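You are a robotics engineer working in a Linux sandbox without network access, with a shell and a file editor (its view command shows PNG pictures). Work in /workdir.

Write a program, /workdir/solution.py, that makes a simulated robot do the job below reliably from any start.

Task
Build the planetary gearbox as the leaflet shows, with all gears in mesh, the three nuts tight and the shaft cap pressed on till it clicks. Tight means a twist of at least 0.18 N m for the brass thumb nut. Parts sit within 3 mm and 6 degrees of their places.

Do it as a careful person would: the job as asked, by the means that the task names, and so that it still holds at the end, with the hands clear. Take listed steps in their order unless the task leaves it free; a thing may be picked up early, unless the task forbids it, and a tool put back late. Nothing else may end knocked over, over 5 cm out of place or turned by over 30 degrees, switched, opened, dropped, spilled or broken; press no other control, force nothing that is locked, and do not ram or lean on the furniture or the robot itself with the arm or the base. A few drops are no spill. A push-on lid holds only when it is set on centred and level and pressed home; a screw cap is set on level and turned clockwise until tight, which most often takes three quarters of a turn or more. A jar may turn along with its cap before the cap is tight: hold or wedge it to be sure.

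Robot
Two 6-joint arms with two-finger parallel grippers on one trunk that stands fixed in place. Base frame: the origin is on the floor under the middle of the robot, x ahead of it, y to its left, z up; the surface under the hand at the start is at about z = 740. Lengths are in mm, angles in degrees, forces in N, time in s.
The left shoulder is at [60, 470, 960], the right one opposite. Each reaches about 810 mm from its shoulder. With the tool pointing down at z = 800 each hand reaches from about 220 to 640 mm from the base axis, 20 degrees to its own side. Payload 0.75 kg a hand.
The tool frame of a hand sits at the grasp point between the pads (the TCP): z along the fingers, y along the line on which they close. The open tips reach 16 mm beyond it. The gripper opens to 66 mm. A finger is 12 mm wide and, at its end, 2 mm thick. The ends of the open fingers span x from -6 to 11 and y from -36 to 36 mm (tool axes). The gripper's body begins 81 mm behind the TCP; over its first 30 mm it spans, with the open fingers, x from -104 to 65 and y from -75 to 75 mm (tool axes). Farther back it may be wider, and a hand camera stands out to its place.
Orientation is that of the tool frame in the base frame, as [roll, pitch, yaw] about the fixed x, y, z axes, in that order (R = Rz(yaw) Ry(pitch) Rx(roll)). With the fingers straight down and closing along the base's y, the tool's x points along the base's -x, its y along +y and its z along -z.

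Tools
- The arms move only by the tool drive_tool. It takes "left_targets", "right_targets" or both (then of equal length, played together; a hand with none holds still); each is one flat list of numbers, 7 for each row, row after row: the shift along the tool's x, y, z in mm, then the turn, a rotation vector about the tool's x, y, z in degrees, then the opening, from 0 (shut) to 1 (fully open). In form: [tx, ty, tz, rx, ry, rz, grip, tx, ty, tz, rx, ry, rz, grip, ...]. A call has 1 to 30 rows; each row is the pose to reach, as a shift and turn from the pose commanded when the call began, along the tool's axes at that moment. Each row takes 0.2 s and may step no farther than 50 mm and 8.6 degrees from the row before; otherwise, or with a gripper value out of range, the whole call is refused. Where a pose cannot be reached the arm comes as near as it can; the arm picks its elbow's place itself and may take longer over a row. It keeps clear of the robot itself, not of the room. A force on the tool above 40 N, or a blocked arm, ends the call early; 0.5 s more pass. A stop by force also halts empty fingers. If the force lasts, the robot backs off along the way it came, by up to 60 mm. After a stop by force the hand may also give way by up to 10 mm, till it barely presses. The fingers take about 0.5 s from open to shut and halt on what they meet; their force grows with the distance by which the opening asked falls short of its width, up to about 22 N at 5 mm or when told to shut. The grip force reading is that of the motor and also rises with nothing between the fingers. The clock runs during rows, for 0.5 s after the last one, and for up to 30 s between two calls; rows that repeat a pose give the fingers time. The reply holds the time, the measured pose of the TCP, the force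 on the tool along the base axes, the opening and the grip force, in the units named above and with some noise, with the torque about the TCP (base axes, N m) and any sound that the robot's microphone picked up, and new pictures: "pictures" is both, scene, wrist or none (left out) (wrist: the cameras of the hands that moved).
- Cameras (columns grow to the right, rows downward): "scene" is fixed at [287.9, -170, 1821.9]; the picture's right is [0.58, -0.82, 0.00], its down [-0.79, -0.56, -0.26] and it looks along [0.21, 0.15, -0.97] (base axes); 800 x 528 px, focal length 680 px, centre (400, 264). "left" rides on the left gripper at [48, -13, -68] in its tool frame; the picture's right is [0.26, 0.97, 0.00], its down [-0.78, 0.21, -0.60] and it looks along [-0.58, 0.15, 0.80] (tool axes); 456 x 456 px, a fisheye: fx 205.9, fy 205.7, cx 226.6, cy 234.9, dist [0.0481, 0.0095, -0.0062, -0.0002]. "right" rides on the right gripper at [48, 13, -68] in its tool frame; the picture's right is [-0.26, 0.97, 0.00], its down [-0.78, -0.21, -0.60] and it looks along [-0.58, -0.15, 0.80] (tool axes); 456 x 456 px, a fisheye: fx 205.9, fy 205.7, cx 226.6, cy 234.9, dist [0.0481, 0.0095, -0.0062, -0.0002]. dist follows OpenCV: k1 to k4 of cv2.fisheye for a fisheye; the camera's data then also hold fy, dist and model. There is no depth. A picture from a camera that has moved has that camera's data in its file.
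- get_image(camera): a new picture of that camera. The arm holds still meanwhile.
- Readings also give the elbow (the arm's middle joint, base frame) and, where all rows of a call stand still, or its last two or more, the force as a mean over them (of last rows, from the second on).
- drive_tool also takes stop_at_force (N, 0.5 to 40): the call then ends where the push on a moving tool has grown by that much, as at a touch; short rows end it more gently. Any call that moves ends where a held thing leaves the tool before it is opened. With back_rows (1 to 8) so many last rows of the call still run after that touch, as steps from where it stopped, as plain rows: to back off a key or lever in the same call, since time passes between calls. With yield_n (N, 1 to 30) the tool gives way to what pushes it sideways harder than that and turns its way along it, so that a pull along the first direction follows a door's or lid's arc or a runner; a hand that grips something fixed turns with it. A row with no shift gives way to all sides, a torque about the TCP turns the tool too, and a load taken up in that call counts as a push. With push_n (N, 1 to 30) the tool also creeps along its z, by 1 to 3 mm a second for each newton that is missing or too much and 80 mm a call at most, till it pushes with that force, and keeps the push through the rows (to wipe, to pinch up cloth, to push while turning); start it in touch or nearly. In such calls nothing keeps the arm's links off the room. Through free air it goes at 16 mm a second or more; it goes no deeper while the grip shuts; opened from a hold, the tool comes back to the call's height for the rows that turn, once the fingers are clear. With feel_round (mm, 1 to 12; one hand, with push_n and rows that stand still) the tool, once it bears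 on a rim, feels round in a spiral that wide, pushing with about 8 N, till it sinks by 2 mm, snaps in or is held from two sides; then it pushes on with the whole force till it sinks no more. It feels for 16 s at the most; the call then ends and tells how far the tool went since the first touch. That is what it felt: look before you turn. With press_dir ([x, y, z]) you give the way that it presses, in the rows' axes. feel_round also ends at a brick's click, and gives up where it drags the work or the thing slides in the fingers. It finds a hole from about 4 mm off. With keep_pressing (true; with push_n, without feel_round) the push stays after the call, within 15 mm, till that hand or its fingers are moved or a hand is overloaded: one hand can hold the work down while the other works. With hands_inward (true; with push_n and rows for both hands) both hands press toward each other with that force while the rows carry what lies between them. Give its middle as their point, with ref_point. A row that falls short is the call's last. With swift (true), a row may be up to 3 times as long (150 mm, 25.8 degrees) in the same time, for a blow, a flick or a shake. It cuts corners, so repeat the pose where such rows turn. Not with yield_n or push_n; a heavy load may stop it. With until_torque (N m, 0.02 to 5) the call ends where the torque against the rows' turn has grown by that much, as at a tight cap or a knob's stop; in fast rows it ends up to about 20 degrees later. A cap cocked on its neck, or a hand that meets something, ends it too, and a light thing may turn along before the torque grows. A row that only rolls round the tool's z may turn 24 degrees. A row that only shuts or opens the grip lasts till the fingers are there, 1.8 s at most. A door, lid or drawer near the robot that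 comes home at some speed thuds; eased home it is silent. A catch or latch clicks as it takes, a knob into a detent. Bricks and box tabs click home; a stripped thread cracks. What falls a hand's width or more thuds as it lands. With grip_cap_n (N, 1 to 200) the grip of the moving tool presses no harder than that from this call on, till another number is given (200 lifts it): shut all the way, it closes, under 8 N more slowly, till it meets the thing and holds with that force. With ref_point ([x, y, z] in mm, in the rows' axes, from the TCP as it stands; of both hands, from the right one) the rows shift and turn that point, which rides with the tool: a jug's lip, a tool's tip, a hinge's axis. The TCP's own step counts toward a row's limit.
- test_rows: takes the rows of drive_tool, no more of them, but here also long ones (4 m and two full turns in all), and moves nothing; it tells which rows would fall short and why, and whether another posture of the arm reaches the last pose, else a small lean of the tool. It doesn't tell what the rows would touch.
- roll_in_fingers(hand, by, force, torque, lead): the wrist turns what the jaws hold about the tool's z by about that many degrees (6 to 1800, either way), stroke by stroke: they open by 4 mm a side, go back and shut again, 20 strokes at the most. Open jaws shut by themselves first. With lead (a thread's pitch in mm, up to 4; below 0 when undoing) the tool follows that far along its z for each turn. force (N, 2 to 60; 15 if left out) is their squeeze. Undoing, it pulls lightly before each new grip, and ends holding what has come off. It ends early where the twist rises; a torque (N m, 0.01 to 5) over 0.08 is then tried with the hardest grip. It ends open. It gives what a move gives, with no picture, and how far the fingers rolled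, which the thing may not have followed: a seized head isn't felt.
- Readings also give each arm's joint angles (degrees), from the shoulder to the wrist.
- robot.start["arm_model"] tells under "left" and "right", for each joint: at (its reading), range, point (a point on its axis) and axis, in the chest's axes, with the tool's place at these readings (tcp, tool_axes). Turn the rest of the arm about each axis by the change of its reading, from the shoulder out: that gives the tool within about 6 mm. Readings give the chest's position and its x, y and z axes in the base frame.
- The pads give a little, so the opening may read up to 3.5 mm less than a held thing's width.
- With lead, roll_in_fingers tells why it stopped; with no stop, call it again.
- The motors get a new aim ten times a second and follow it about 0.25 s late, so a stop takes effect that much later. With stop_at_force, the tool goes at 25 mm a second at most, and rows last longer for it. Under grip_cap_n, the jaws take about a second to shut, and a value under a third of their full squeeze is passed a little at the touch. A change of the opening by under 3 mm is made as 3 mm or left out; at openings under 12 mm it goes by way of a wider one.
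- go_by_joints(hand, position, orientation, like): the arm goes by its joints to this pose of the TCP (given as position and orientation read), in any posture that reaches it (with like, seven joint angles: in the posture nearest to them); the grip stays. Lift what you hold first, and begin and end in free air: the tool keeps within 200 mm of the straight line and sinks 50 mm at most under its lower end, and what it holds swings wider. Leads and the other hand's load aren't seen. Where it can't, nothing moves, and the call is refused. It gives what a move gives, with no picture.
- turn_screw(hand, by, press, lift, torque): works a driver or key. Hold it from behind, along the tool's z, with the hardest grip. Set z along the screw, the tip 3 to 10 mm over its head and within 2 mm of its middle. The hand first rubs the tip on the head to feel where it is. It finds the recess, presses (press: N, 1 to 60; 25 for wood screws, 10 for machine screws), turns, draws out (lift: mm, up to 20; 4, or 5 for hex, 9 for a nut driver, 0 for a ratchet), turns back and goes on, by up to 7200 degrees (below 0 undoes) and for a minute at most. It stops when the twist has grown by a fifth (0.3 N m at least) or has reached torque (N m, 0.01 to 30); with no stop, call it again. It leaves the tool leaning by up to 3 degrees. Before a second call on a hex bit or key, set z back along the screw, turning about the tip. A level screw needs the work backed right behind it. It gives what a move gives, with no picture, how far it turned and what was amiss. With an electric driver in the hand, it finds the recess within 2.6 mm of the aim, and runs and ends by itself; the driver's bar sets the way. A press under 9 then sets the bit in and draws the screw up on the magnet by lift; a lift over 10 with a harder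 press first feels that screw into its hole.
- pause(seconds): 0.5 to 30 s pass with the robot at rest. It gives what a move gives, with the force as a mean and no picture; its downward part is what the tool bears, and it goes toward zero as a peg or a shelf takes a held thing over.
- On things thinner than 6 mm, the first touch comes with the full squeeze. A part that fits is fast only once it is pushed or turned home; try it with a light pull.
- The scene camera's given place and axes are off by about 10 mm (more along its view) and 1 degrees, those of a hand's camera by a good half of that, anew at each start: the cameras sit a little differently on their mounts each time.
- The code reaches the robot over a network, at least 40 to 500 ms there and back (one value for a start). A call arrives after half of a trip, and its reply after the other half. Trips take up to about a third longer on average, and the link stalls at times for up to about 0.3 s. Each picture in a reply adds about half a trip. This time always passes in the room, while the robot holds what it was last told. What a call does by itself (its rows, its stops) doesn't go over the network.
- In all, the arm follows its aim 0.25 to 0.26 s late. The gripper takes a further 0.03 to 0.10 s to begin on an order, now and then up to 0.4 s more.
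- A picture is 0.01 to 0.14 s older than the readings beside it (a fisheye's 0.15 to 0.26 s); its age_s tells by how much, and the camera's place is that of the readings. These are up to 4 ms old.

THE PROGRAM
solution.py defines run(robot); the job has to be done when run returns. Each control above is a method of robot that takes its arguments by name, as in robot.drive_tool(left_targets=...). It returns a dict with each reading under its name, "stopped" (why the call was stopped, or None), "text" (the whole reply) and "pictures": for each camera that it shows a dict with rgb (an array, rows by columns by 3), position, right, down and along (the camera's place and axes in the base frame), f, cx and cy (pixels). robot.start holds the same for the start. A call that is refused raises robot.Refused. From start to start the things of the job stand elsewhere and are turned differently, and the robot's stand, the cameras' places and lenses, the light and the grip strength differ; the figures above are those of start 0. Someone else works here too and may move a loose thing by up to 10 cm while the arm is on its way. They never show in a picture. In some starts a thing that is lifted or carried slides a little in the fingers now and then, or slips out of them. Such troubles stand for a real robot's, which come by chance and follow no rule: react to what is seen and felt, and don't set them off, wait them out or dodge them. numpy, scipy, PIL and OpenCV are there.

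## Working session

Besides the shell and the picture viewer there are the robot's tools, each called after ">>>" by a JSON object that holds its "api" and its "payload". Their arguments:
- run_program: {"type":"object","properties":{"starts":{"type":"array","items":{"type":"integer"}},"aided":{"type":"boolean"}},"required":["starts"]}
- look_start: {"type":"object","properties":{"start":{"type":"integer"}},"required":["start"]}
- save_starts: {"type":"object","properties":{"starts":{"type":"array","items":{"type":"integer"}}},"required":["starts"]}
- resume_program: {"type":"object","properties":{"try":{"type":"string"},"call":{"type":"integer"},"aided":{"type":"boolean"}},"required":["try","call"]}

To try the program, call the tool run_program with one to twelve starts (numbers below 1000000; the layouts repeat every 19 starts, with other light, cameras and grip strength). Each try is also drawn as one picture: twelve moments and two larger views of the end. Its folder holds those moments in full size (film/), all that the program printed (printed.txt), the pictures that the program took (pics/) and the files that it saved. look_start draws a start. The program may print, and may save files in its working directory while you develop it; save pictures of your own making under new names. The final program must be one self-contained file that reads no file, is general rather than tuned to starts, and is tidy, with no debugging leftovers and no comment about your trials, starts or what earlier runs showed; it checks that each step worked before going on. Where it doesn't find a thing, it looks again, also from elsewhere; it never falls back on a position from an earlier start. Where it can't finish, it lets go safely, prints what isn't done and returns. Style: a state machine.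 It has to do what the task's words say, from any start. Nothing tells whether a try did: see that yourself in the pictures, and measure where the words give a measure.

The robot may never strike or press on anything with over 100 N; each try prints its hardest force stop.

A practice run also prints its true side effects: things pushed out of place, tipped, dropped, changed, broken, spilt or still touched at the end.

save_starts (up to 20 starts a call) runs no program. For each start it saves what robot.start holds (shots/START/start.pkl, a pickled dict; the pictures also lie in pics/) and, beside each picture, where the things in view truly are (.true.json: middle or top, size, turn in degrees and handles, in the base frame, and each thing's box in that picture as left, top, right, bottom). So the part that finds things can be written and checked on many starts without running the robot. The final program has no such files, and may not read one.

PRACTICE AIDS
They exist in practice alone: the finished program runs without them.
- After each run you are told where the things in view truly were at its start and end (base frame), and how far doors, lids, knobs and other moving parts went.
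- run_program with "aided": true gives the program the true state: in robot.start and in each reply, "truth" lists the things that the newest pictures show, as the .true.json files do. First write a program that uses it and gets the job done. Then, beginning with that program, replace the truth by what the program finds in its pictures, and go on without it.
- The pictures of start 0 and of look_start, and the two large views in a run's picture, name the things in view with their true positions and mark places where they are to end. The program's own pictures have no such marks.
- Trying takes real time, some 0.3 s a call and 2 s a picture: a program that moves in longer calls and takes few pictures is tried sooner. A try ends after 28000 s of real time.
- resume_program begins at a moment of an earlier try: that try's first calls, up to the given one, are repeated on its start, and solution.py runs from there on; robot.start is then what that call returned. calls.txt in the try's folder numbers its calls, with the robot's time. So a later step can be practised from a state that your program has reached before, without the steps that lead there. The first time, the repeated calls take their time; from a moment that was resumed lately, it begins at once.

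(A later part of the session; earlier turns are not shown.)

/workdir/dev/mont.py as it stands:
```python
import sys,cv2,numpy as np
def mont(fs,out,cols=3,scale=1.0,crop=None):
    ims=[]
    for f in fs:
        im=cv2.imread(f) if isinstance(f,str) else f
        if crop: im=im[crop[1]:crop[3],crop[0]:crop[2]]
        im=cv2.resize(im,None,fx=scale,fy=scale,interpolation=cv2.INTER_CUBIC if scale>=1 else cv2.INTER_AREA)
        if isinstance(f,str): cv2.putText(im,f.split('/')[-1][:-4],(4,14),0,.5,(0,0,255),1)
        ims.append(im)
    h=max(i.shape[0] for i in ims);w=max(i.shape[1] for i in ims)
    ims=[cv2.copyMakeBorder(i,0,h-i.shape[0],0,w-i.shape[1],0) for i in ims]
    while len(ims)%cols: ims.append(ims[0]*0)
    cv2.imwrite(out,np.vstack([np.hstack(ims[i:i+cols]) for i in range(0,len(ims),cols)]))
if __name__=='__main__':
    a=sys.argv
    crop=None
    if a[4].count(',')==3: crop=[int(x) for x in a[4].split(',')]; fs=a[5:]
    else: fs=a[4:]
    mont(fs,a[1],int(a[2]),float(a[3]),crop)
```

```bash
cd /workdir; cat src/a_geom.py src/b_vision.py
```

```text
import cv2
import numpy as np
from scipy import ndimage
from scipy.spatial import ConvexHull
from scipy.spatial.transform import Rotation

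# --------------------------------------------------------------------------------------
# Poses (4 x 4 matrices, mm and degrees) and the kinematics of an arm
# --------------------------------------------------------------------------------------
UP = np.array([0.0, 0.0, 1.0])
UPPER_ARM = np.array([59.55, 0.0, 300.0])
FOREARM = 300.0
WRIST_TO_TCP = 199.75
JOINT_LOW = np.array([-170.0, -100.0, 16.0, -170.0, 7.0, -172.0])
JOINT_HIGH = np.array([170.0, 68.5, 170.0, 170.0, 122.0, 172.0])


def turn(vector):
    """The rotation matrix of a rotation vector."""
    return cv2.Rodrigues(np.radians(np.asarray(vector, float)))[0]


def turn_of(matrix):
    """The rotation vector of a rotation matrix."""
    return Rotation.from_matrix(matrix[:3, :3]).as_rotvec(degrees=True)


def about_z(angle):
    c, s = np.cos(np.radians(angle)), np.sin(np.radians(angle))
    return np.array([[c, -s, 0.0], [s, c, 0.0], [0.0, 0.0, 1.0]])


def about_y(angle):
    c, s = np.cos(np.radians(angle)), np.sin(np.radians(angle))
    return np.array([[c, 0.0, s], [0.0, 1.0, 0.0], [-s, 0.0, c]])


def pose(place=(0, 0, 0), axes=None):
    result = np.eye(4)
    result[:3, 3] = place
    if axes is not None:
        result[:3, :3] = axes
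    return result


def inverse(frame):
    return pose(-frame[:3, :3].T @ frame[:3, 3], frame[:3, :3].T)


def apply(frame, points):
    return np.asarray(points, float) @ frame[:3, :3].T + frame[:3, 3]


def nudged(frame, twist):
    """The frame turned about its origin by twist[:3] and shifted by twist[3:]."""
    return pose(frame[:3, 3] + twist[3:], turn(twist[:3]) @ frame[:3, :3])


def twist_between(first, second):
    return np.r_[turn_of(second[:3, :3] @ first[:3, :3].T), second[:3, 3] - first[:3, 3]]


def shifted(frame, shift):
    return pose(frame[:3, 3] + shift, frame[:3, :3])


def raised(frame, height):
    return shifted(frame, height * UP)


def spun(frame, angle):
    """The frame turned about its own z."""
    return frame @ pose(axes=about_z(angle))


def wrap(angle, period=360.0):
    return (angle + period / 2) % period - period / 2


def length(vector):
    return float(np.linalg.norm(vector))


def unit(vector):
    return vector / (np.linalg.norm(vector, axis=-1, keepdims=True) + 1e-12)


def heading(vector):
    return float(np.degrees(np.arctan2(vector[1], vector[0])))


def toward(angle):
    """Level unit vectors with these headings."""
    angle = np.radians(angle)
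    return np.stack([np.cos(angle), np.sin(angle), np.zeros_like(angle)], -1)


def lean_of(frame):
    return float(np.degrees(np.arccos(np.clip(frame[2, 2], -1, 1))))


def tool_axes(azimuth, lean, camera_up=True):
    """Fingers leaning from straight down toward the azimuth, closing along a level line."""
    return about_z(azimuth) @ about_y(180 - lean) @ about_z(180 * camera_up)


def forward(joints):
    """The tool's pose, seen from the shoulder."""
    upper = about_z(joints[0]) @ about_y(joints[1])
    fore = upper @ about_y(joints[2])
    tool = fore @ about_z(joints[3]) @ about_y(joints[4]) @ about_z(joints[5])
    return pose(upper @ UPPER_ARM + FOREARM * fore[:, 2] + WRIST_TO_TCP * tool[:, 2], tool)


def backward(tool):
    """The joints for a tool pose seen from the shoulder; a straight elbow if it is too far."""
    wrist = tool[:3, 3] - WRIST_TO_TCP * tool[:3, 2]
    upper = length(UPPER_ARM)
    crook = np.degrees(np.arctan2(UPPER_ARM[0], UPPER_ARM[2]))
    bend = np.arccos(np.clip((wrist @ wrist - upper ** 2 - FOREARM ** 2) / (2 * upper * FOREARM), -1, 1))
    waist = heading(wrist)
    shoulder = np.degrees(np.arctan2(np.hypot(wrist[0], wrist[1]), wrist[2])
                          - np.arctan2(FOREARM * np.sin(bend), upper + FOREARM * np.cos(bend))) - crook
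    elbow = np.degrees(bend) + crook
    rest = (about_z(waist) @ about_y(shoulder + elbow)).T @ tool[:3, :3]
    return np.array([waist, shoulder, elbow, heading(rest[:, 2]), lean_of(rest),
                     heading((-rest[2, 0], rest[2, 1]))])


def joint_room(joints):
    """How far the joints stay inside their ranges (below 0: outside)."""
    return float(min((joints - JOINT_LOW).min(), (JOINT_HIGH - joints).min()))



def jacobian(joints, point=(0, 0, 0)):
    """Turn (degrees) and shift of a point of the tool per degree of each joint, seen from the shoulder."""
    upper = about_z(joints[0]) @ about_y(joints[1])
    fore = upper @ about_y(joints[2])
    tool = forward(joints)
    elbow = upper @ UPPER_ARM
    wrist = elbow + FOREARM * fore[:, 2]
    axes = np.array([UP, upper[:, 1], upper[:, 1], fore[:, 2], fore @ about_z(joints[3])[:, 1], tool[:3, 2]])
    arms = apply(tool, point) - np.array([0 * UP, 0 * UP, elbow, wrist, wrist, wrist])
    return np.vstack([axes.T, np.radians(np.cross(axes, arms)).T])


# --------------------------------------------------------------------------------------
# Pictures of a hand camera, and fitting the edges of a known shape to them
# --------------------------------------------------------------------------------------
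FIELD_OF_VIEW = 62.0
FINGER_BODY = np.array([(-2, 0, 16), (8, 0, 16), (-2, 2, 16), (8, 2, 16), (18, 25, -36), (24, 31, -46),
                        (27, 31, -54), (29, 6, -50), (18, 5, -36), (-27, 6.7, -50), (-27, 28, -50),
                        (-34, 8, -72), (-34, 30, -72), (28, 8, -66), (28, 30, -66)], float)
BAR = (10.0, -71.3)
HUES = {"light": (0.33, 0.34, 0.33), "teal": (-1.0, 0.5, 0.5), "yellow": (0.5, 0.5, -1.3), "red": (1.0, -1.0, 0.0),
        "blue": (-0.7, -0.3, 1.0), "green": (-0.7, 1.0, -0.3), "white": (0.0, 0.0, 1.0)}


class Lens:
    """A fisheye lens."""

    def __init__(self, picture):
        self.focal = np.array([picture["f"], picture["fy"]])
        self.centre = np.array([picture["cx"], picture["cy"]])
        self.dist = picture["dist"]
        rows, columns = np.indices(picture["rgb"].shape[:2])
        self.field = self.rays(np.dstack([columns, rows])).astype(np.float32)
        self.inside = self.field[..., 2] > np.cos(np.radians(FIELD_OF_VIEW))
        self.inside[:3] = self.inside[-3:] = self.inside[:, :3] = self.inside[:, -3:] = False

    def stretch(self, angle):
        square, k = angle * angle, self.dist
        return 1 + square * (k[0] + square * (k[1] + square * (k[2] + square * k[3])))

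    def project(self, points):
        aside = np.hypot(points[..., 0], points[..., 1]) + 1e-9
        angle = np.minimum(np.arctan2(aside, points[..., 2]), 1.7)
        return (angle * self.stretch(angle) / aside)[..., None] * points[..., :2] * self.focal + self.centre

    def rays(self, pixels):
        flat = (pixels - self.centre) / self.focal
        angle = bent = np.linalg.norm(flat, axis=-1, keepdims=True) + 1e-9
        for _ in range(6):
            angle = bent / self.stretch(angle)
        return np.concatenate([np.sin(angle) * flat / bent, np.cos(angle)], -1)


def sample(image, pixels, smooth=True):
    """The image's values at these pixels, which may have any shape."""
    flat = pixels.reshape(-1, 2).astype(np.float32)
    padded = np.resize(flat, (len(flat) // 1024 + 1, 1024, 2)) if len(flat) else np.zeros((1, 1, 2), np.float32)
    values = cv2.remap(image, padded, None, cv2.INTER_LINEAR if smooth else cv2.INTER_NEAREST)
    return values.reshape(-1, *image.shape[2:])[:len(flat)].reshape(pixels.shape[:-1] + image.shape[2:])


class Shot:
    """A picture with the joints and the opening at that moment, and where its camera was."""

    def __init__(self, rgb, lens, joints, gap):
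        self.rgb, self.lens, self.joints, self.gap = rgb.astype(np.float32), lens, joints, gap
        self.camera = self.mount = self.free = None
        self.planes = {}

    def locate(self, camera, mount):
        """Set the camera's pose in the room and on the tool, and mask the fingers."""
        self.camera, self.mount = camera, mount
        rays = self.lens.field @ np.float32(mount[:3, :3].T)
        hidden = np.uint8(~self.lens.inside | (rays[..., 2] * (mount[0, 3] - BAR[0]) < -rays[..., 0] * (BAR[1] - mount[2, 3])))
        for side in (-1, 1):
            body = apply(inverse(mount), (FINGER_BODY + (0, self.gap / 2, 0)) * (1, side, 1))
            along = np.linspace(0, 1, 12)[:, None, None, None]
            pixels = self.lens.project((body[:, None] * along + body[None] * (1 - along)).reshape(-1, 3))
            cv2.fillConvexPoly(hidden, cv2.convexHull(np.int32(np.round(pixels))), 1)
        self.free = ndimage.distance_transform_edt(hidden == 0).astype(np.float32)

    @property
    def tool(self):
        return self.camera @ inverse(self.mount)

    @property
    def eye(self):
        return self.camera[:3, 3]

    def plane(self, hue):
        if hue not in self.planes:
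            self.planes[hue] = self.rgb @ np.float32(HUES[hue])
        return self.planes[hue]

    def pixels(self, points):
        return self.lens.project((points - self.eye) @ self.camera[:3, :3])

    def sees(self, points, margin=2.0):
        return sample(self.free, self.pixels(np.asarray(points, float))) > margin

    def on_level(self, pixels, height):
        """Where the rays through these pixels meet a level plane."""
        rays = self.lens.rays(np.asarray(pixels, float)) @ self.camera[:3, :3].T
        return self.eye + rays * (height - self.eye[2]) / np.minimum(rays[..., 2:], -0.02)


def level_grid(middle, reach, step):
    """Points of a level square; rows run along y, columns along x."""
    line = np.arange(-reach, reach + step / 2, step)
    return np.dstack([*np.meshgrid(line, line), np.zeros((len(line), len(line)))]) + middle


def hidden_by(drums, eye, points):
    """Which points the upright drums (x, y, low, high, radius) hide from the eye."""
    if not len(drums):
        return np.zeros(len(points), bool)
    drums, way = np.asarray(drums, float), (eye - points)[:, None]
    rise = np.where(abs(way[..., 2]) < 1e-6, 1e-6, way[..., 2])
    ends = [(drums[:, k] + inset - points[:, 2:]) / rise for k, inset in ((2, 0.3), (3, -0.3))]
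    first, last = np.maximum(np.minimum(*ends), 0), np.minimum(np.maximum(*ends), 1)
    offset = points[:, None, :2] - drums[:, :2]
    nearest = np.clip(-(offset * way[..., :2]).sum(-1) / ((way[..., :2] ** 2).sum(-1) + 1e-9), first, last)
    apart = np.linalg.norm(offset + nearest[..., None] * way[..., :2], axis=-1)
    return ((first < last) & (apart < drums[:, 4] - 0.3)).any(1)


class Shape:
    """The edges of a thing in its own frame.

    An edge point holds: place (3), direction (3), outward (3), the drop to the lower rim that
    makes the outline on the near side, the step (1: brighter inside, -1: darker, 0: either)
    and the hue in which it shows.
    """

    def __init__(self):
        self.points = np.zeros((0, 12))
        self.walls, self.solids = [], []

    def add(self, places, directions, outward, step, hue="light", drop=0.0):
        tail = np.tile([drop, step, list(HUES).index(hue)], (len(places), 1))
        self.points = np.vstack([self.points, np.hstack([places, np.broadcast_to(directions, places.shape),
                                                         np.broadcast_to(outward, places.shape), tail])])
        return self

    def rim(self, middle, radius, step, hue="light", drop=0.0, arc=(0, 360), spacing=1.2):
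        count = int(np.clip(np.radians(arc[1] - arc[0]) * radius / spacing, 6, 160))
        angles = arc[0] + (arc[1] - arc[0]) * (np.arange(count) + 0.5) / count
        return self.add(middle + radius * toward(angles), toward(angles + 90), toward(angles), step, hue, drop)

    def line(self, start, end, outward, step, hue="light", drop=0.0, spacing=1.5):
        start, end = np.array(start, float), np.array(end, float)
        along = np.linspace(0, 1, max(2, int(length(end - start) / spacing)))[:, None]
        return self.add(start + along * (end - start), unit(end - start), np.array(outward, float), step, hue, drop)

    def wall(self, middle, radius, drop, step, hue="light"):
        """The two straight outlines of an upright drum whose top is at the middle."""
        self.walls.append((np.array(middle, float), radius, drop, step, hue))
        return self

    def solid(self, middle, radius, drop):
        self.solids.append((middle[0], middle[1], middle[2] - drop, middle[2], radius))
        return self

    def seen_from(self, eye):
        """The edge points that show from this place."""
        view = Shape()
        view.points = self.points.copy()
        near = ((eye - self.points[:, :3]) * self.points[:, 6:9]).sum(1) > 0
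        view.points[:, 2] -= near * self.points[:, 9]
        for middle, radius, drop, step, hue in self.walls:
            apart = length((eye - middle)[:2])
            if apart > 3 * radius:
                for side in (-1, 1):
                    outward = toward(heading(eye - middle) + side * np.degrees(np.arccos(radius / apart)))
                    top = middle + radius * outward
                    view.line(top - UP, top - (drop - 1) * UP, outward, step, hue)
        return view.points[~hidden_by(self.solids, eye, view.points[:, :3])]


def edge_profiles(shot, edges, frame, reach):
    """Pixels and normals of the edges, and the steepness of the picture across each of them.

    The frame leads from the edges' own axes to those of the camera.
    """
    places = apply(frame, edges[:, :3])
    pixels = shot.lens.project(places)
    along = unit(shot.lens.project(places + 0.1 * edges[:, 3:6] @ frame[:3, :3].T) - pixels)
    normals = along[:, ::-1] * (1, -1)
    outward = shot.lens.project(places + 0.1 * edges[:, 6:9] @ frame[:3, :3].T) - pixels
    normals = normals * np.where((outward * normals).sum(1) < 0, -1, 1)[:, None]
    across = np.arange(-reach - 3, reach + 3.1, 0.5)
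    spots = (pixels[:, None, None] + across[:, None, None] * normals[:, None, None]
             + np.array([-0.7, 0.7])[:, None] * along[:, None, None])
    values = np.zeros(spots.shape[:2], np.float32)
    for index in np.unique(edges[:, 11]):
        chosen = edges[:, 11] == index
        values[chosen] = sample(shot.plane(list(HUES)[int(index)]), spots[chosen]).mean(-1)
    slope = -2 * ndimage.gaussian_filter1d(values, 1.6, axis=1, order=1)[:, 5:-5]
    return pixels, normals, np.where(edges[:, 10:11] == 0, abs(slope), slope * edges[:, 10:11])


def match_edges(shot, edges, frame, reach):
    """For each edge point: the pixel where it truly shows, the normal there, and a weight."""
    pixels, normals, slope = edge_profiles(shot, edges, frame, reach)
    across = (np.arange(slope.shape[1]) - (slope.shape[1] - 1) / 2) / 2
    before, here, after = slope[:, :-2], slope[:, 1:-1], slope[:, 2:]
    merit = np.where((here >= before) & (here > after), here, 0) * np.exp(-(across[1:-1] / reach) ** 2)
    best = np.arange(len(edges)), merit.argmax(1)
    bend = np.minimum(before[best] - 2 * here[best] + after[best], -1e-6)
    shift = across[1:-1][best[1]] + np.clip((before[best] - after[best]) / (4 * bend), -0.3, 0.3)
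    weights = np.where(merit[best] > 0, np.clip((here[best] - 1.0) / 8.0, 0, 1), 0)
    return pixels + shift[:, None] * normals, normals, weights


def edge_equations(shot, edges, frame, reach):
    """Rows that tie a twist of the edges' frame (in its own axes) to how far each edge is off."""
    found, normals, weights = match_edges(shot, edges, frame, reach)
    places = apply(frame, edges[:, :3])
    pixels = shot.lens.project(places)
    slopes = np.stack([((shot.lens.project(places + 0.05 * frame[:3, k]) - pixels) * normals).sum(1) / 0.05
                       for k in range(3)], 1)
    return np.hstack([np.radians(np.cross(edges[:, :3], slopes)), slopes]), ((found - pixels) * normals).sum(1), weights


class Fit:
    """A fitted pose, what the edges tell of its twist, and the share of the edges that matched."""

    def __init__(self, frame, information, share, count):
        self.frame, self.information, self.share, self.count = frame, information, share, count


def own_twist(first, second):
    """The twist from one frame to another in the axes of the first."""
    return twist_between(np.eye(4), inverse(first) @ second)


def fit_edges(views, frame, spread, reaches, expected=None):
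    """Move the frame till its edges lie on those of the pictures.

    views(frame) lists (shot, camera pose, edges); spread says how far each part of the
    twist may be from the expected frame; reaches says how many pixels to search, round by round.
    """
    expected = frame if expected is None else expected
    prior = np.diag(1.0 / np.square(spread))
    fit = Fit(frame, np.zeros((6, 6)), 0.0, 0)
    for reach in reaches:
        parts = [edge_equations(shot, edges, inverse(camera) @ fit.frame, reach)
                 for shot, camera, edges in views(fit.frame) if len(edges)]
        if not parts:
            return Fit(fit.frame, np.zeros((6, 6)), 0.0, 0)
        rows, misses, weights = (np.concatenate(column) for column in zip(*parts))
        twist, pull = np.zeros(6), prior @ own_twist(fit.frame, expected)
        for width in (reach, reach / 2, max(reach / 4, 0.5), max(reach / 5, 0.4)):
            trusted = weights / (1 + ((misses - rows @ twist) / width) ** 2) ** 2
            information = (rows * trusted[:, None]).T @ rows
            twist = np.linalg.solve(information + prior, rows.T @ (trusted * misses) + pull)
        matched = (weights > 0.1) & (abs(misses - rows @ twist) < 0.8)
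        fit = Fit(fit.frame @ nudged(np.eye(4), twist), information, float(matched.mean()), int(matched.sum()))
    return fit


def edges_in_view(shot, shape, frame, others=()):
    """The edges of a placed shape that neither the fingers nor the other drums hide."""
    edges = shape.seen_from(apply(inverse(frame), shot.eye))
    places = apply(frame, edges[:, :3])
    return edges[shot.sees(places, 3.5) & ~hidden_by(others, shot.eye, places)]


def fit_shape(shots, shape, frame, spread, reaches=(4, 2.5, 1.5, 1.5), others=(), expected=None):
    return fit_edges(lambda now: [(shot, shot.camera, edges_in_view(shot, shape, now, others)) for shot in shots],
                     frame, spread, reaches, expected)


def edge_strength(shot, shape, frame, others=()):
    """How well the picture bears out the shape's edges at this very pose."""
    edges = edges_in_view(shot, shape, frame, others)
    if len(edges) < 8:
        return 0.0
    return float(np.clip(edge_profiles(shot, edges, inverse(shot.camera) @ frame, 1)[2].max(1), -8, 12).mean())


def finger_edges(gap, eye):
    """The edges of both fingers in the tool frame that stand out against the room."""
    shape = Shape()
    for side in (-1, 1):
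        def at(x, y, z):
            return x, side * (y + gap / 2), z
        if side * eye[1] < gap / 2 - 6:
            shape.line(at(-3.0, 0.15, 13.4), at(-25.1, 6.33, -46.7), (-1, 0, 0), -1, spacing=2.7)
        shape.line(at(0.2, -0.12, 16), at(5.8, -0.12, 16), (0, 0, 1), -1, spacing=0.9)
        shape.line(at(8.18, 3.16, 13.4), at(16.8, 22.67, -30.8), (0.5, side, 0), -1, spacing=2.0)
    return shape.points


def fit_mount(shots, given):
    """Where the camera truly sits on the tool, from the fingers in pictures with several openings."""
    steps = np.arange(-24, 25, 2.0)
    shifts = np.stack(np.meshgrid(steps, steps, steps), -1).reshape(-1, 3)
    score = np.zeros(len(shifts))
    for shot in shots:
        edges = finger_edges(shot.gap, given[:3, 3])[::3]
        normals = edge_profiles(shot, edges, inverse(given), 1)[1]
        pixels = shot.lens.project((edges[:, :3] - given[:3, 3] - shifts[:, None]) @ given[:3, :3])
        soft = np.log(cv2.GaussianBlur(shot.plane("light"), (0, 0), 2) + 10)
        score += (sample(soft, pixels + 4 * normals) - sample(soft, pixels - 4 * normals)).mean(1)
    mount = shifted(given, shifts[score.argmax()])

    def views(tool):
        result = []
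        for shot in shots:
            edges = finger_edges(shot.gap, (inverse(tool) @ mount)[:3, 3])
            pixels = shot.lens.project(apply(inverse(mount) @ tool, edges[:, :3]))
            result.append((shot, mount, edges[sample(np.uint8(shot.lens.inside), pixels, False) > 0]))
        return result
    fit = fit_edges(views, np.eye(4), (0.7, 0.7, 0.7, 10, 10, 10), (6, 4, 3, 2, 2))
    fit.frame = inverse(fit.frame) @ mount
    return fit
```

```bash
cd /workdir; cat src/c_parts.py src/d_arm.py
```

```text
# --------------------------------------------------------------------------------------
# The kit. The base's frame lies in the middle of the top of its disc, x toward a socket.
# --------------------------------------------------------------------------------------
DISC_LEVEL = 756.5
BOARD, TABLE = -8.5, -16.5
DISC_RADIUS = 87.1
SOCKET_TOP, POST_TOP, STUD_TOP, LEDGE_TOP, POCKET_TOP = 12.9, 33.2, 53.1, 11.0, 9.3
SOCKETS = 36.0 * toward(np.array([0.0, 120.0, 240.0]))
POSTS = 75.1 * toward(np.array([60.0, 180.0, 300.0]))


def base_shape(outline=True, sockets=(0, 1, 2), pocket=True, ledges=True, posts=True):
    shape = Shape()
    if outline:
        shape.rim(np.zeros(3), DISC_RADIUS, -1, drop=-BOARD)
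    for index, socket in enumerate(SOCKETS + SOCKET_TOP * UP):
        shape.solid(socket, 7.5, SOCKET_TOP)
        if index in sockets:
            shape.rim(socket, 4.1, -1).rim(socket, 7.8, 1, spacing=2.5)
    if pocket:
        shape.rim(POCKET_TOP * UP, 14.6, 1, spacing=3).rim(POCKET_TOP * UP, 11.8, -1, spacing=3)
    for post in POSTS:
        shape.solid(post + POST_TOP * UP, 7.8, POST_TOP).solid(post + STUD_TOP * UP, 3.0, STUD_TOP)
        if posts:
            shape.wall(post + POST_TOP * UP, 7.8, POST_TOP - LEDGE_TOP, -1)
            shape.rim(post + POST_TOP * UP, 7.8, 0, spacing=2).rim(post + STUD_TOP * UP, 2.3, 1, "white")
        if ledges:
            out, aside = unit(post), np.cross(UP, unit(post))
            front = 55.5 * out + LEDGE_TOP * UP
            shape.line(front - 6 * aside, front + 6 * aside, -out, 1)
    return shape


def find_disc(shot, level):
    """The middle of the dark disc as a picture of a roughly known camera shows it, or None."""
    grid = level_grid(shot.on_level(shot.lens.centre, level), 400, 4.0)
    pixels = shot.pixels(grid)
    valid = np.float32((sample(shot.free, pixels) > 3) & (np.linalg.norm(grid - shot.eye, axis=-1) < 600))
    shade = np.log(sample(cv2.GaussianBlur(shot.plane("light"), (0, 0), 1.0), pixels) + 15) * valid
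    offsets = level_grid(np.zeros(3), 128, 4.0)
    apart = np.linalg.norm(offsets, axis=-1)
    sector = (np.arctan2(offsets[..., 1], offsets[..., 0]) % (2 * np.pi) * 8 / (2 * np.pi)).astype(int)

    def mean(area):
        kernel = np.float32(area) / area.sum()
        seen = cv2.filter2D(valid, -1, kernel, borderType=cv2.BORDER_CONSTANT)
        total = cv2.filter2D(shade, -1, kernel, borderType=cv2.BORDER_CONSTANT)
        return np.where(seen > 0.4, total / np.maximum(seen, 0.1), np.nan)
    best = 0.25, None, None
    for scale in (0.88, 1.0, 1.14):
        radius = scale * DISC_RADIUS
        steps = np.array([mean((sector == k) & (apart > radius + 3) & (apart < radius + 22))
                          - mean((sector == k) & (apart < radius - 3) & (apart > radius - 30)) for k in range(8)])
        score = np.sort(np.where(np.isnan(steps), 0.1, steps), axis=0)[:5].mean(0)
        if score.max() > best[0]:
            best = score.max(), grid[np.unravel_index(score.argmax(), score.shape)], scale
    return None if best[1] is None else shot.eye + (best[1] - shot.eye) / best[2]


def find_base(shot, level):
    """The base's pose in a picture of a roughly known camera, or None."""
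    middle = find_disc(shot, level)
    if middle is None:
        return None
    disc = fit_shape([shot], base_shape(True, (), False, False, False), pose(middle), (4, 4, 0.01, 30, 30, 30),
                     (10, 8, 5, 3, 2)).frame
    details = base_shape(outline=False)
    angles = np.arange(-60, 60, 2.0)
    best = angles[np.argmax([edge_strength(shot, details, spun(disc, angle)) for angle in angles])]
    fit = fit_shape([shot], base_shape(), spun(disc, best), (4, 4, 4, 30, 30, 30), (3, 2.5, 2, 1.5, 1.5))
    return fit if fit.share > 0.45 and fit.count > 100 else None


def add_teeth(shape, count, flank, hue, inward=False):
    """The flanks (radius, half thickness) of the teeth on a top face; one tooth points along x."""
    flank = np.array(flank, float)
    for angle in np.arange(count) * 360.0 / count:
        out, aside = toward(angle), toward(angle + 90)
        for side in (-1, 1):
            corners = flank[:, :1] * out + side * flank[:, 1:] * aside
            shape.add((corners[1:] + corners[:-1]) / 2, unit(np.diff(corners, axis=0)), side * aside, 1, hue)
        if not inward:
            gap = toward(angle + 180 / count)
            shape.add(np.array([GEAR_ROOT * gap]), np.cross(UP, gap), gap, 1, hue)
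    return shape


GEAR_ROOT = 15.6
GEAR_FLANK = ((16.4, 1.65), (17.6, 1.5), (18.6, 1.15), (19.6, 0.65))
RING_FLANK = ((52.6, 0.7), (54.0, 1.25), (55.4, 1.9))
CRANK_ARM = 40.0
ORIGIN = np.zeros(3)


def dowel_shape():
    return Shape().rim(ORIGIN, 3.9, 0, "white", spacing=0.8).wall(ORIGIN, 4.0, 20, 0).solid(ORIGIN, 4.0, 30)


def bearing_shape():
    shape = Shape().rim(ORIGIN, 9.5, 1, "blue").rim(ORIGIN, 6.0, -1, "blue")
    return shape.rim(ORIGIN, 11.0, 0, spacing=2).rim(ORIGIN, 4.2, -1, spacing=2).solid(ORIGIN, 11.0, 7)


def planet_shape():
    return add_teeth(Shape(), 18, GEAR_FLANK, "teal").rim(ORIGIN, 4.2, -1, "teal").solid(ORIGIN, 17.0, 14)


def sun_shape():
    shape = add_teeth(Shape(), 18, GEAR_FLANK, "yellow").solid(ORIGIN, 17.0, 14).solid(31 * UP, 7.0, 31)
    return shape.rim(39 * UP, 3.8, 1, "white", spacing=0.8).solid(39 * UP, 4.0, 8)


def ring_shape():
    return add_teeth(Shape(), 54, RING_FLANK, "red", True).rim(ORIGIN, 64.0, 1, "red", drop=14)


def cover_shape():
    shape = Shape().rim(ORIGIN, 7.6, -1, "white")
    for angle in (0.0, 120.0, 240.0):
        out, aside = toward(angle), toward(angle + 90)
        shape.rim(ORIGIN, 16.0, 1, "white", arc=(angle + 32, angle + 88))
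        shape.rim(75 * out, 11.0, 1, "white", arc=(angle - 130, angle + 130)).rim(75 * out, 3.8, -1, "white")
        for side in (-1, 1):
            shape.line(18 * out + side * 7 * aside, 63 * out + side * 7 * aside, side * aside, 1, "white", spacing=2.5)
    return shape


def nut_shape():
    return Shape().rim(ORIGIN, 13.0, 1, "yellow", drop=14).rim(ORIGIN, 3.6, -1, spacing=0.8).solid(ORIGIN, 13.0, 14)


def crank_shape():
    shape = Shape().rim(ORIGIN, 13.5, 1, "green", drop=10, arc=(35, 325))
    for angle in np.arange(30.0, 360.0, 60.0):
        out, aside = toward(angle), toward(angle + 90)
        shape.line(6.3 * out - 2.4 * aside, 6.3 * out + 2.4 * aside, out, -1, "green", spacing=1.1)
    for side in (-1, 1):
        shape.line((15, 6.5 * side, 0), (31, 6.5 * side, 0), (0, side, 0), 1, "green", drop=10)
    handle = np.array([CRANK_ARM, 0.0, 25.0])
    return shape.rim(handle, 6.5, -1, drop=24).wall(handle, 6.5, 20, -1).solid(handle, 6.5, 25)


def cap_shape():
    return Shape().rim(ORIGIN, 10.0, 1, "red", drop=22, spacing=1.0).wall(ORIGIN, 10.0, 22, 1, "red").solid(ORIGIN, 10.0, 22)


# --------------------------------------------------------------------------------------
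# One arm: its true geometry, its moves and its camera
# --------------------------------------------------------------------------------------
FULL_GAP = 66.0
PLAY = np.array([0.17, 0.70, 0.42, 0.25, 0.18, 0.30])
STILL = np.array([0.015, 0.03, 0.03, 0.08, 0.05, 0.15])


def camera_pose(picture):
    axes = np.array([picture["right"], picture["down"], picture["along"]]).T
    return pose(picture["position"], Rotation.from_matrix(axes).as_matrix())


class Hand:
    """Poses are true ones in the frame of the work; joints are as they are read.

    A joint lags behind its aim by its play. slack is the reading less the aim.
    """

    def __init__(self, robot, side):
        self.robot, self.side = robot, side
        self.sign = 1 if side == "left" else -1
        self.given_shoulder = pose((60.0, 470.0 * self.sign, 960.0))
        self.shoulder, self.offsets = self.given_shoulder, np.zeros(6)
        self.slack, self.opening = np.zeros(6), FULL_GAP
        self.reply = self.joints = None
        self.read(robot.start)
        picture = robot.start["pictures"][side]
        self.lens = Lens(picture)
        self.given_mount = self.mount = inverse(self.tool) @ camera_pose(picture)
        self.fingers, self.sightings = None, []

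    def read(self, reply):
        self.reply = reply
        axes = Rotation.from_euler("xyz", reply[self.side + "_orientation"], degrees=True).as_matrix()
        self.joints = backward(inverse(self.given_shoulder) @ pose(reply[self.side + "_position"], axes))

    @property
    def tool(self):
        return self.tool_at(self.joints)

    @property
    def gap(self):
        return self.reply[self.side + "_finger_gap"]

    @property
    def force(self):
        return self.shoulder[:3, :3] @ self.reply[self.side + "_force"]

    def tool_at(self, joints):
        return self.shoulder @ forward(joints + self.offsets)

    def joints_for(self, tool):
        joints = backward(inverse(self.shoulder) @ tool) - self.offsets
        joints[5] = wrap(joints[5])
        return joints

    def reaches(self, tool, room=0.0):
        return joint_room(self.joints_for(tool)) > room

    def bearing_to(self, place):
        """The heading from the shoulder to a place."""
        return heading(np.asarray(place)[:2] - self.shoulder[:2, 3])

    # ----- pictures and calibration

    def shot(self, reply=None):
        picture = (reply or self.robot.get_image(camera=self.side))["pictures"][self.side]
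        joints = backward(inverse(self.given_shoulder) @ camera_pose(picture) @ inverse(self.given_mount))
        return self.locate(Shot(picture["rgb"], self.lens, joints, self.gap))

    def locate(self, shot):
        shot.locate(self.tool_at(shot.joints) @ self.mount, self.mount)
        return shot

    def learn(self, shot, fit):
        """Refit shoulder, joint offsets and camera mount to all sightings of the base so far."""
        spread = np.linalg.inv(fit.information + 1e-4 * np.eye(6)) + np.diag(np.square([0.1] * 3 + [0.4] * 3))
        self.sightings.append((shot.joints, inverse(shot.camera) @ fit.frame, np.linalg.cholesky(np.linalg.inv(spread)).T))
        finger_weight = np.linalg.cholesky(self.fingers.information + np.diag([2.0] * 3 + [0.01] * 3)).T

        def model(change):
            return (nudged(self.shoulder, change[:6]), self.offsets + np.r_[0, change[6:11]],
                    nudged(self.mount, change[11:]))

        def misses(change):
            shoulder, offsets, mount = model(change)
            seen = [weight @ own_twist(shoulder @ forward(joints + offsets) @ mount @ base, np.eye(4))
                    for joints, base, weight in self.sightings]
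            return np.concatenate([miss / np.sqrt(1 + length(miss) / 6) for miss in seen]
                                  + [shoulder[2, :2] / 0.005, [(shoulder[2, 3] + DISC_LEVEL - 960) / 12], offsets / 2.5,
                                     finger_weight @ twist_between(np.eye(4), self.fingers.frame @ inverse(mount))])
        for _ in range(3):
            now = misses(np.zeros(17))
            slopes = np.array([(misses(0.01 * step) - now) / 0.01 for step in np.eye(17)]).T
            self.shoulder, self.offsets, self.mount = model(-np.linalg.solve(slopes.T @ slopes + 1e-4 * np.eye(17),
                                                                             slopes.T @ now))
        self.locate(shot)

    # ----- moves

    def send(self, aims, hold=1, **options):
        """Drive through these aims of the joints; the slack is kept track of."""
        start = inverse(forward(self.joints - self.slack))
        aims = list(aims) + [aims[-1]] * hold
        for first in range(0, len(aims), 30):
            rows = []
            for aim in aims[first:first + 30]:
                step = start @ forward(aim)
                rows += [*step[:3, 3], *turn_of(step), self.opening / FULL_GAP]
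            extra = options if first + 30 >= len(aims) else {k: v for k, v in options.items() if k != "pictures"}
            self.read(self.robot.drive_tool(**{self.side + "_targets": [float(value) for value in rows]}, **extra))
            start = inverse(forward(aim))
            self.slack = np.zeros(6) if self.reply["stopped"] else wrap(self.joints - aim)
            if self.reply["stopped"]:
                break
        return self.reply

    def aims_through(self, goals, pace, gain=1.0):
        """Aims that take the joints through the goals, with their play taken up beforehand."""
        aims, here, lead = [], self.joints, -self.slack
        for goal in goals:
            way = goal - here
            lead = np.where(abs(way) > STILL, lead + gain * (np.sign(way) * PLAY - lead), lead)
            count = 1
            while True:
                part = [here + lead + way * k / count for k in range(1, count + 1)]
                frames = [forward(aim) for aim in [aims[-1] if aims else self.joints - self.slack] + part]
                steps = np.array([twist_between(a, b) for a, b in zip(frames, frames[1:])])
                excess = max(np.linalg.norm(steps[:, :3], axis=1).max() / 8.2, np.linalg.norm(steps[:, 3:], axis=1).max() / 48,
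                             length(forward(goal)[:3, 3] - forward(here)[:3, 3]) / count / pace)
                if excess <= 1:
                    break
                count = max(count + 1, int(count * excess))
            aims, here = aims + part, goal
        return aims, lead

    def move(self, *tools, pace=25.0, look=False, gain=1.0, **options):
        """Go through these poses of the tool in free air. With look, return a picture from the last one."""
        path = [self.joints] + [self.joints_for(tool) for tool in tools]
        aims, lead = self.aims_through(path[1:], pace, gain)
        self.send(aims, **(dict(hold=2, pictures="wrist") if look else {}), **options)
        moved = self.joints - path[0]
        nearby = np.where(abs(moved) > 0.6 * PLAY, -np.sign(moved) * PLAY, self.slack)
        if not self.reply["stopped"]:
            self.slack = np.clip(np.where(abs(np.diff(path, axis=0)).sum(0) > 1.5, -lead, nearby), -PLAY, PLAY)
        return self.shot(self.reply) if look else None

    def grip(self, opening, look=False, **options):
        self.opening = float(np.clip(opening, 0, FULL_GAP))
        self.send([self.joints - self.slack], **(dict(hold=2, pictures="wrist") if look else dict(hold=0)), **options)
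        return self.shot(self.reply) if look else None

    def view_pose(self, place, height, swing=20.0, lean=35.0):
        """A pose above the place with the camera looking down on it, or as near as the arm gets."""
        place = np.array([place[0], place[1], height], float)
        inward = -toward(self.bearing_to(place))
        for _ in range(60):
            tool = pose(place, tool_axes(self.bearing_to(place) - self.sign * swing, lean))
            joints = self.joints_for(tool)
            if joints[1] < 62 and joints[2] > 26:
                break
            place = place + 10 * inward
        return tool
```

```bash
cd /workdir; cat dev/harness.py dev/x0.py dev/lib.py dev/show.py
```

```text
# ---------------- development harness ----------------
import pickle, os, time, traceback
np.set_printoptions(precision=2, suppress=True, linewidth=200)
LOG = []
NOTES = []


def note(*a):
    NOTES.append('%4d ' % Spy.calls + ' '.join(str(np.round(x, 2)) if isinstance(x, (float, np.ndarray, np.floating)) else str(x) for x in a))


class Spy:
    calls = 0
    truth = None

    def __init__(self, robot):
        self.robot = robot
        self.start = robot.start
        self.Refused = robot.Refused
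        Spy.truth = robot.start.get('truth')

    def __getattr__(self, name):
        if name.startswith('__'):
        def call(**k):
            r = getattr(self.robot, name)(**k)
            Spy.calls += 1
            if r.get('truth'):
                Spy.truth = r['truth']
            LOG.append(dict(kind='call', n=Spy.calls, name=name, k=k, r={a: b for a, b in r.items() if a != 'pictures'}))
            return r
        return call


_shot = Hand.shot


def _logged(self, reply=None):
    s = _shot(self, reply)
    s.n = Spy.calls
    LOG.append(dict(kind='shot', n=Spy.calls, side=self.side, jpg=cv2.imencode('.png', s.rgb.astype(np.uint8))[1], joints=s.joints, gap=s.gap,
                    camera=s.camera, mount=s.mount, truth=Spy.truth, marks=[]))
    s.marks = LOG[-1]['marks']
    return s


Hand.shot = _logged


def checkpoint(name, state):
    hands = [h for h in (state.values() if isinstance(state, dict) else vars(state).values()) if isinstance(h, Hand)]
    for h in (state.get('hands', []) if isinstance(state, dict) else getattr(state, 'hands', [])):
        hands.append(h)

    class P(pickle.Pickler):
        def persistent_id(self, o):
            if isinstance(o, Spy):
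                return 'robot'
            if isinstance(o, Lens):
                return 'lens'
            if isinstance(o, Shape):
                return None
            if isinstance(o, type) and o.__name__ in globals() and globals()[o.__name__] is o and o.__module__ == __name__:
                return 'class ' + o.__name__
    with open(f'cp_{name}.pkl', 'wb') as f:
        P(f).dump((Spy.calls, state))
    note('checkpoint', name)


def restore(path, robot):
    lens = Lens(pickle.load(open('/workdir/shots/0/start.pkl', 'rb'))['pictures']['left'])

    class U(pickle.Unpickler):
        def persistent_load(self, i):
            return robot if i == 'robot' else lens if i == 'lens' else globals()[i[6:]]
    Spy.calls, state = U(open(path, 'rb')).load()
    return state


def truths(name):
    th = Spy.truth['things'] if isinstance(Spy.truth, dict) else Spy.truth
    return [t for t in th if name in t['name']]


def run(robot):
    t0 = time.time()
    try:
        main(Spy(robot))
    except Exception:
        NOTES.append(traceback.format_exc())
        print(traceback.format_exc()[-600:])
    pickle.dump(LOG, open('log.pkl', 'wb'))
    open('notes.txt', 'w').write('\n'.join(NOTES) + '\n')
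    print('calls', Spy.calls, 'real', round(time.time() - t0), 'cpu', round(time.process_time()))
def park_pose(hand):
    place = hand.shoulder[:3, 3] + hand.shoulder[:3, :3] @ (330, -hand.sign * 20, 60)
    return pose(place, tool_axes(hand.bearing_to(place) - hand.sign * 20, 25))


def calibrate(robot):
    hands = [Hand(robot, 'left'), Hand(robot, 'right')]
    for hand in hands:
        hand.move(park_pose(hand), pace=45)
    work = None
    for hand in hands:
        shots = []
        for gap in (66, 33, 10):
            hand.opening = gap
            shots.append(hand.move(hand.view_pose((470, hand.sign * (60 + 2.5 * gap)), 960), pace=45, look=True))
        hand.fingers = fit_mount(shots, hand.given_mount)
        hand.mount = hand.fingers.frame
        fit, shot = max(((find_base(hand.locate(s), DISC_LEVEL), s) for s in shots), key=lambda p: p[0].count if p[0] else 0)
        note(hand.side, 'mount', twist_between(hand.given_mount, hand.mount), hand.fingers.share, 'base', fit.frame[:3, 3], heading(fit.frame[:, 0]), fit.share)
        work = pose(np.r_[fit.frame[:2, 3], DISC_LEVEL], about_z(heading(fit.frame[:, 0])))
        hand.shoulder = inverse(work) @ hand.shoulder
        hand.locate(shot)
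        fit.frame = inverse(work) @ fit.frame
        hand.learn(shot, fit)
        hand.opening = 66
        for back, height, swing, lean in ((40, 130, 20, 40), (150, 110, 15, 50), (30, 110, 55, 45), (110, 190, 60, 20), (60, 90, 15, 30), (0, 75, 25, 42)):
            place = -back * toward(hand.bearing_to((0, 0)) - hand.sign * swing)
            shot = hand.move(hand.view_pose(place, height, swing, lean), pace=45, look=True)
            fit = fit_shape([shot], base_shape(), np.eye(4), (3, 3, 3, 15, 15, 15), (14, 10, 7, 4, 2.5, 1.5, 1.5))
            if fit.share < .6:
                note('weak', fit.share)
                fit = find_base(shot, 0.0)
            if fit is None or fit.share < .45:
                note('no fit', fit and fit.share)
                continue
            hand.learn(shot, fit)
            note(twist_between(np.eye(4), fit.frame), fit.share, fit.count, 'q', hand.joints.round())
        note('offsets', hand.offsets, 'shoulder', twist_between(np.eye(4), hand.shoulder), 'mount', twist_between(hand.fingers.frame, hand.mount))
        for joints, base, weight in hand.sightings:
            note('   res', twist_between(np.eye(4), hand.tool_at(joints) @ hand.mount @ base))
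        hand.move(raised(hand.tool, 80), park_pose(hand), pace=45)
    return hands


G = np.array([3., 0, 9])


def at(point, azimuth, lean):
    R = tool_axes(azimuth, lean)
    return pose(np.asarray(point) - R @ G, R)


def err(hand, goal):
    return (hand.tool[:3, 3] - goal[:3, 3]).round(1)


def status(hand, t=''):
    r = hand.reply
    note(t, 'G', apply(hand.tool, CORNER).round(1), 'F', np.array(r[hand.side + '_force']), 'gap', hand.gap, (r['stopped'] or '')[28:75],
         [l for l in r['text'].split('\n') if not l.startswith(('left', 'right', 'chest', 't:', 'stopped'))])


def descend(hand, goal, heights=(20, 8, 3, 0)):
    for h in heights:
        hand.move(raised(goal, h), pace=12)
    if length(err(hand, goal)) > 1.5: note('descended', err(hand, goal))


def true_of(hand, name, near):
    hand.shot()
    t = min(truths(name), key=lambda t: length(np.array(t['centre']) - O - near), default=None)
    note('TRUE', t and '%s %s tilt %s yaw %s' % (t['name'], top_of(t), t['tilt'], t['yaw']))
    return t


O = np.array([525, 10, 756.5])
CORNER = np.array([-2., 0, 16])


def at_corner(point, azimuth, lean, back=1.0):
    R = tool_axes(azimuth, lean)
    return pose(np.asarray(point) + back * toward(azimuth) - R @ CORNER, R)


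def top_of(t):
    return np.r_[t['centre'][:2], t['foot_top_z'][1]] - O


def pick(hand, top, bite, width, swing=20, lean=40, azimuth=None):
    goal = at_corner(top - bite * UP, hand.bearing_to(top) - hand.sign * swing if azimuth is None else azimuth, lean)
    hand.opening = min(66, width + 14)
    hand.move(pose(np.r_[hand.tool[:2, 3], max(120, hand.tool[2, 3])], hand.tool[:3, :3]), pose(np.r_[goal[:2, 3], 120], goal[:3, :3]), raised(goal, 50), pace=40, look=True)
    hand.move(raised(goal, 25), look=True)
    descend(hand, goal, (12, 4, 0))
    hand.grip(0, look=True)
    held = inverse(hand.tool) @ pose(np.r_[top[:2], top[2]])
    status(hand, 'gripped')
    hand.move(raised(hand.tool, 20), pose(np.r_[hand.tool[:2, 3], 125], hand.tool[:3, :3]), look=True)
    return inverse(goal) @ pose(top) if abs(hand.gap - width) < 4 else None, held


def see_base(hand, base, shot=None, **k):
    shot = shot or hand.shot()
    f = fit_shape([shot], base_shape(**k), base, (.3, .3, 2, 3, 3, 2), (6, 4, 2.5, 1.5, 1.5))
    note('base', twist_between(np.eye(4), f.frame), f.share, f.count)
    return f.frame


def hover(hand, held, top, swing=20, lean=40, gap=3, azimuth=None):
    azimuth = hand.bearing_to(top) - hand.sign * swing if azimuth is None else azimuth
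    R = tool_axes(azimuth, lean)
    goal = pose(top - R @ held[:3, 3], R)
    descend(hand, raised(goal, gap), (30, 12, 4, 0))
    return goal


def push(hand, n, feel=None, **k):
    down = [float(v) for v in -hand.tool[2, :3]]
    t = hand.reply['t']
    hand.send([hand.joints - hand.slack], hold=k.pop('hold', 1), push_n=n, press_dir=down, **(dict(feel_round=feel) if feel else {}), **k)
    hand.slack = np.zeros(6)
    status(hand, f'push {n} {feel} {hand.reply["t"] - t:.1f}s')


def release(hand, width):
    hand.grip(min(66, width + 10), look=True)
    hand.move(raised(hand.tool, 20), raised(hand.tool, 60), look=True)
import sys,pickle,time,glob,os
sys.path.insert(0,'/workdir/dev')
for f in sorted(glob.glob('/workdir/src/[a-y]_*.py')): exec(compile(open(f).read(),f,'exec'))
from mont import mont
np.set_printoptions(precision=2,suppress=True,linewidth=200)
def rpy(o): return Rotation.from_euler('xyz',o,degrees=True).as_matrix()
def campose(p): return pose(p['position'],Rotation.from_matrix(np.array([p[k] for k in ('right','down','along')]).T).as_matrix())
SHO={'left':np.array([60,470,960.]),'right':np.array([60,-470,960.])}
def old_shots(run,side):
    L=pickle.load(open(run+'/log.pkl','rb'))
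    E=[e for e in L if e['kind']=='pic' and e['side']==side and e['cam']==side]
    C=[inverse(pose(e['r'][side+'_position'],rpy(e['r'][side+'_orientation'])))@campose(e['pic']) for e in E]
    M=pose(np.mean([c[:3,3] for c in C],0),Rotation.from_matrix([c[:3,:3] for c in C]).mean().as_matrix())
    lens=Lens(E[0]['pic']); S=[]
    for e in E:
        s=Shot(e['pic']['rgb'],lens,backward(shifted(campose(e['pic'])@inverse(M),-SHO[side])),e['r'][side+'_finger_gap']); s.read=campose(e['pic'])@inverse(M); s.e=e; S.append(s)
    return S,M
def draw(shot,items=(),scale=2,crop=None,gam=.65,mask=False,text=''):
    """items: list of point arrays (world) or (shape,frame)"""
    im=(255*(np.clip(shot.rgb[...,::-1],0,255)/255)**gam).astype(np.uint8)
    if mask: im[(shot.free>0)&(shot.free<1.5)]=(255,0,255)
    x0,y0,x1,y1=(0,0,456,456)
    if crop is not None:
        c=shot.pixels(np.array(crop[0],float)).round().astype(int); h=crop[1]; c=np.clip(c,h,456-h); x0,y0,x1,y1=c[0]-h,c[1]-h,c[0]+h,c[1]+h
    im=cv2.resize(im[y0:y1,x0:x1],None,fx=scale,fy=scale,interpolation=cv2.INTER_CUBIC)
    cols=[(0,0,255),(0,255,0),(255,0,255),(0,255,255),(255,255,0)]
    for k,it in enumerate(items):
        P=apply(it[1],edges_in_view(shot,*it)[:,:3]) if isinstance(it,tuple) else np.atleast_2d(it)
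        for u in shot.pixels(P):
            p=((u-(x0,y0)+.5)*scale-.5); cv2.circle(im,(int(p[0]*8),int(p[1]*8)),7,cols[k%5],-1,cv2.LINE_AA,3)
    cv2.putText(im,str(text),(4,14),0,.5,(0,255,255),1)
    return im
_lens=[]
def load(run):
    if not os.path.isdir(run): run=glob.glob(f'/workdir/runs/{run}')[0] if '_start' in run else glob.glob('/workdir/runs/%03d_start%s'%(int(run.split(':')[0]),run.split(':')[1]))[0]
    L=pickle.load(open(run+'/log.pkl','rb'))
    if not _lens: _lens.append(Lens(pickle.load(open('/workdir/shots/0/start.pkl','rb'))['pictures']['left']))
    return L
def as_shot(e):
    s=Shot(cv2.imdecode(e['jpg'],1),_lens[0],e['joints'],e['gap']); s.locate(e['camera'],e['mount']); s.n=e['n']; s.e=e; s.side=e['side']; s.marks=[]; return s
def shots_of(run,lo=0,hi=1e9): return [as_shot(e) for e in load(run) if e['kind']=='shot' and lo<=e['n']<=hi]

def ortho(shot,frame,reach,step,gam=.8,shape=None):
    G=level_grid(np.zeros(3),reach,step); px=shot.pixels(apply(frame,G)).astype(np.float32)
    im=(255*(np.clip(cv2.remap(shot.rgb,px,None,cv2.INTER_CUBIC),0,255)[...,::-1]/255)**gam).astype(np.uint8).copy()
    if shape is not None:
        P=edges_in_view(shot,shape,frame)[:,:3]; e=apply(inverse(frame),shot.eye); P=e+(P-e)*(e[2]/(e[2]-P[:,2:]))
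        for p in (P[:,:2]+reach)/step: cv2.circle(im,(int(p[0]*8),int(p[1]*8)),8,(0,0,0) if im[int(np.clip(p[1],0,len(im)-1)),int(np.clip(p[0],0,len(im)-1)),2]>200 else (0,0,255),-1,cv2.LINE_AA,3)
    return im[::-1].copy()
def groups(build):
    ids=[]; old=Shape.add
    def add(self,places,*a,**k):
        ids.extend([sys._getframe(1).f_code.co_name[0]+str(round(float(np.linalg.norm(places-places.mean(0),axis=1).mean()),1))+'@%d'%np.hypot(*places.mean(0)[:2])]*len(places)); return old(self,places,*a,**k)
    Shape.add=add; sh=build(); Shape.add=old; return sh,ids
def residuals(shots,build,frames):
    sh,ids=groups(build); out={}
    for s,F in zip(shots,frames):
        eye=apply(inverse(F),s.eye); P=sh.points.copy(); P[:,2]-=(((eye-P[:,:3])*P[:,6:9]).sum(1)>0)*P[:,9]
        ok=s.sees(apply(F,P[:,:3]),3.5)&~hidden_by(sh.solids,eye,P[:,:3]); rows,m,w=edge_equations(s,P[ok],inverse(s.camera)@F,3)
        mm=m/np.maximum((rows[:,3:]*P[ok,6:9]).sum(1),.1)
        for i,a,b in zip(np.array(ids)[ok],mm,w):
            if b>.2: out.setdefault(str(i),[]).append(a)
    return {k:'%.2f/%.2f'%(np.median(v),np.median(abs(v-np.median(v)))) for k,v in out.items()}
# show.py run:start cols scale crop(0=full) n1 n2 n3-n4 ...
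from lib import *
a=sys.argv; L=[e for e in load(a[1]) if e['kind']=='shot']; ims=[]
for t in a[5:]:
    lo,hi=(map(int,t.split('-')) if '-' in t else (int(t),int(t)))
    for e in L:
        if lo<=e['n']<=hi:
            s=as_shot(e); h=int(a[4])
            ims.append(draw(s,[] if os.environ.get('RAW') else e['marks'],float(a[3]),(apply(s.tool,[3,0,10.]),h) if h else None,text=e['n']))
mont(ims,'/workdir/v/a.png',int(a[2]),1)
```

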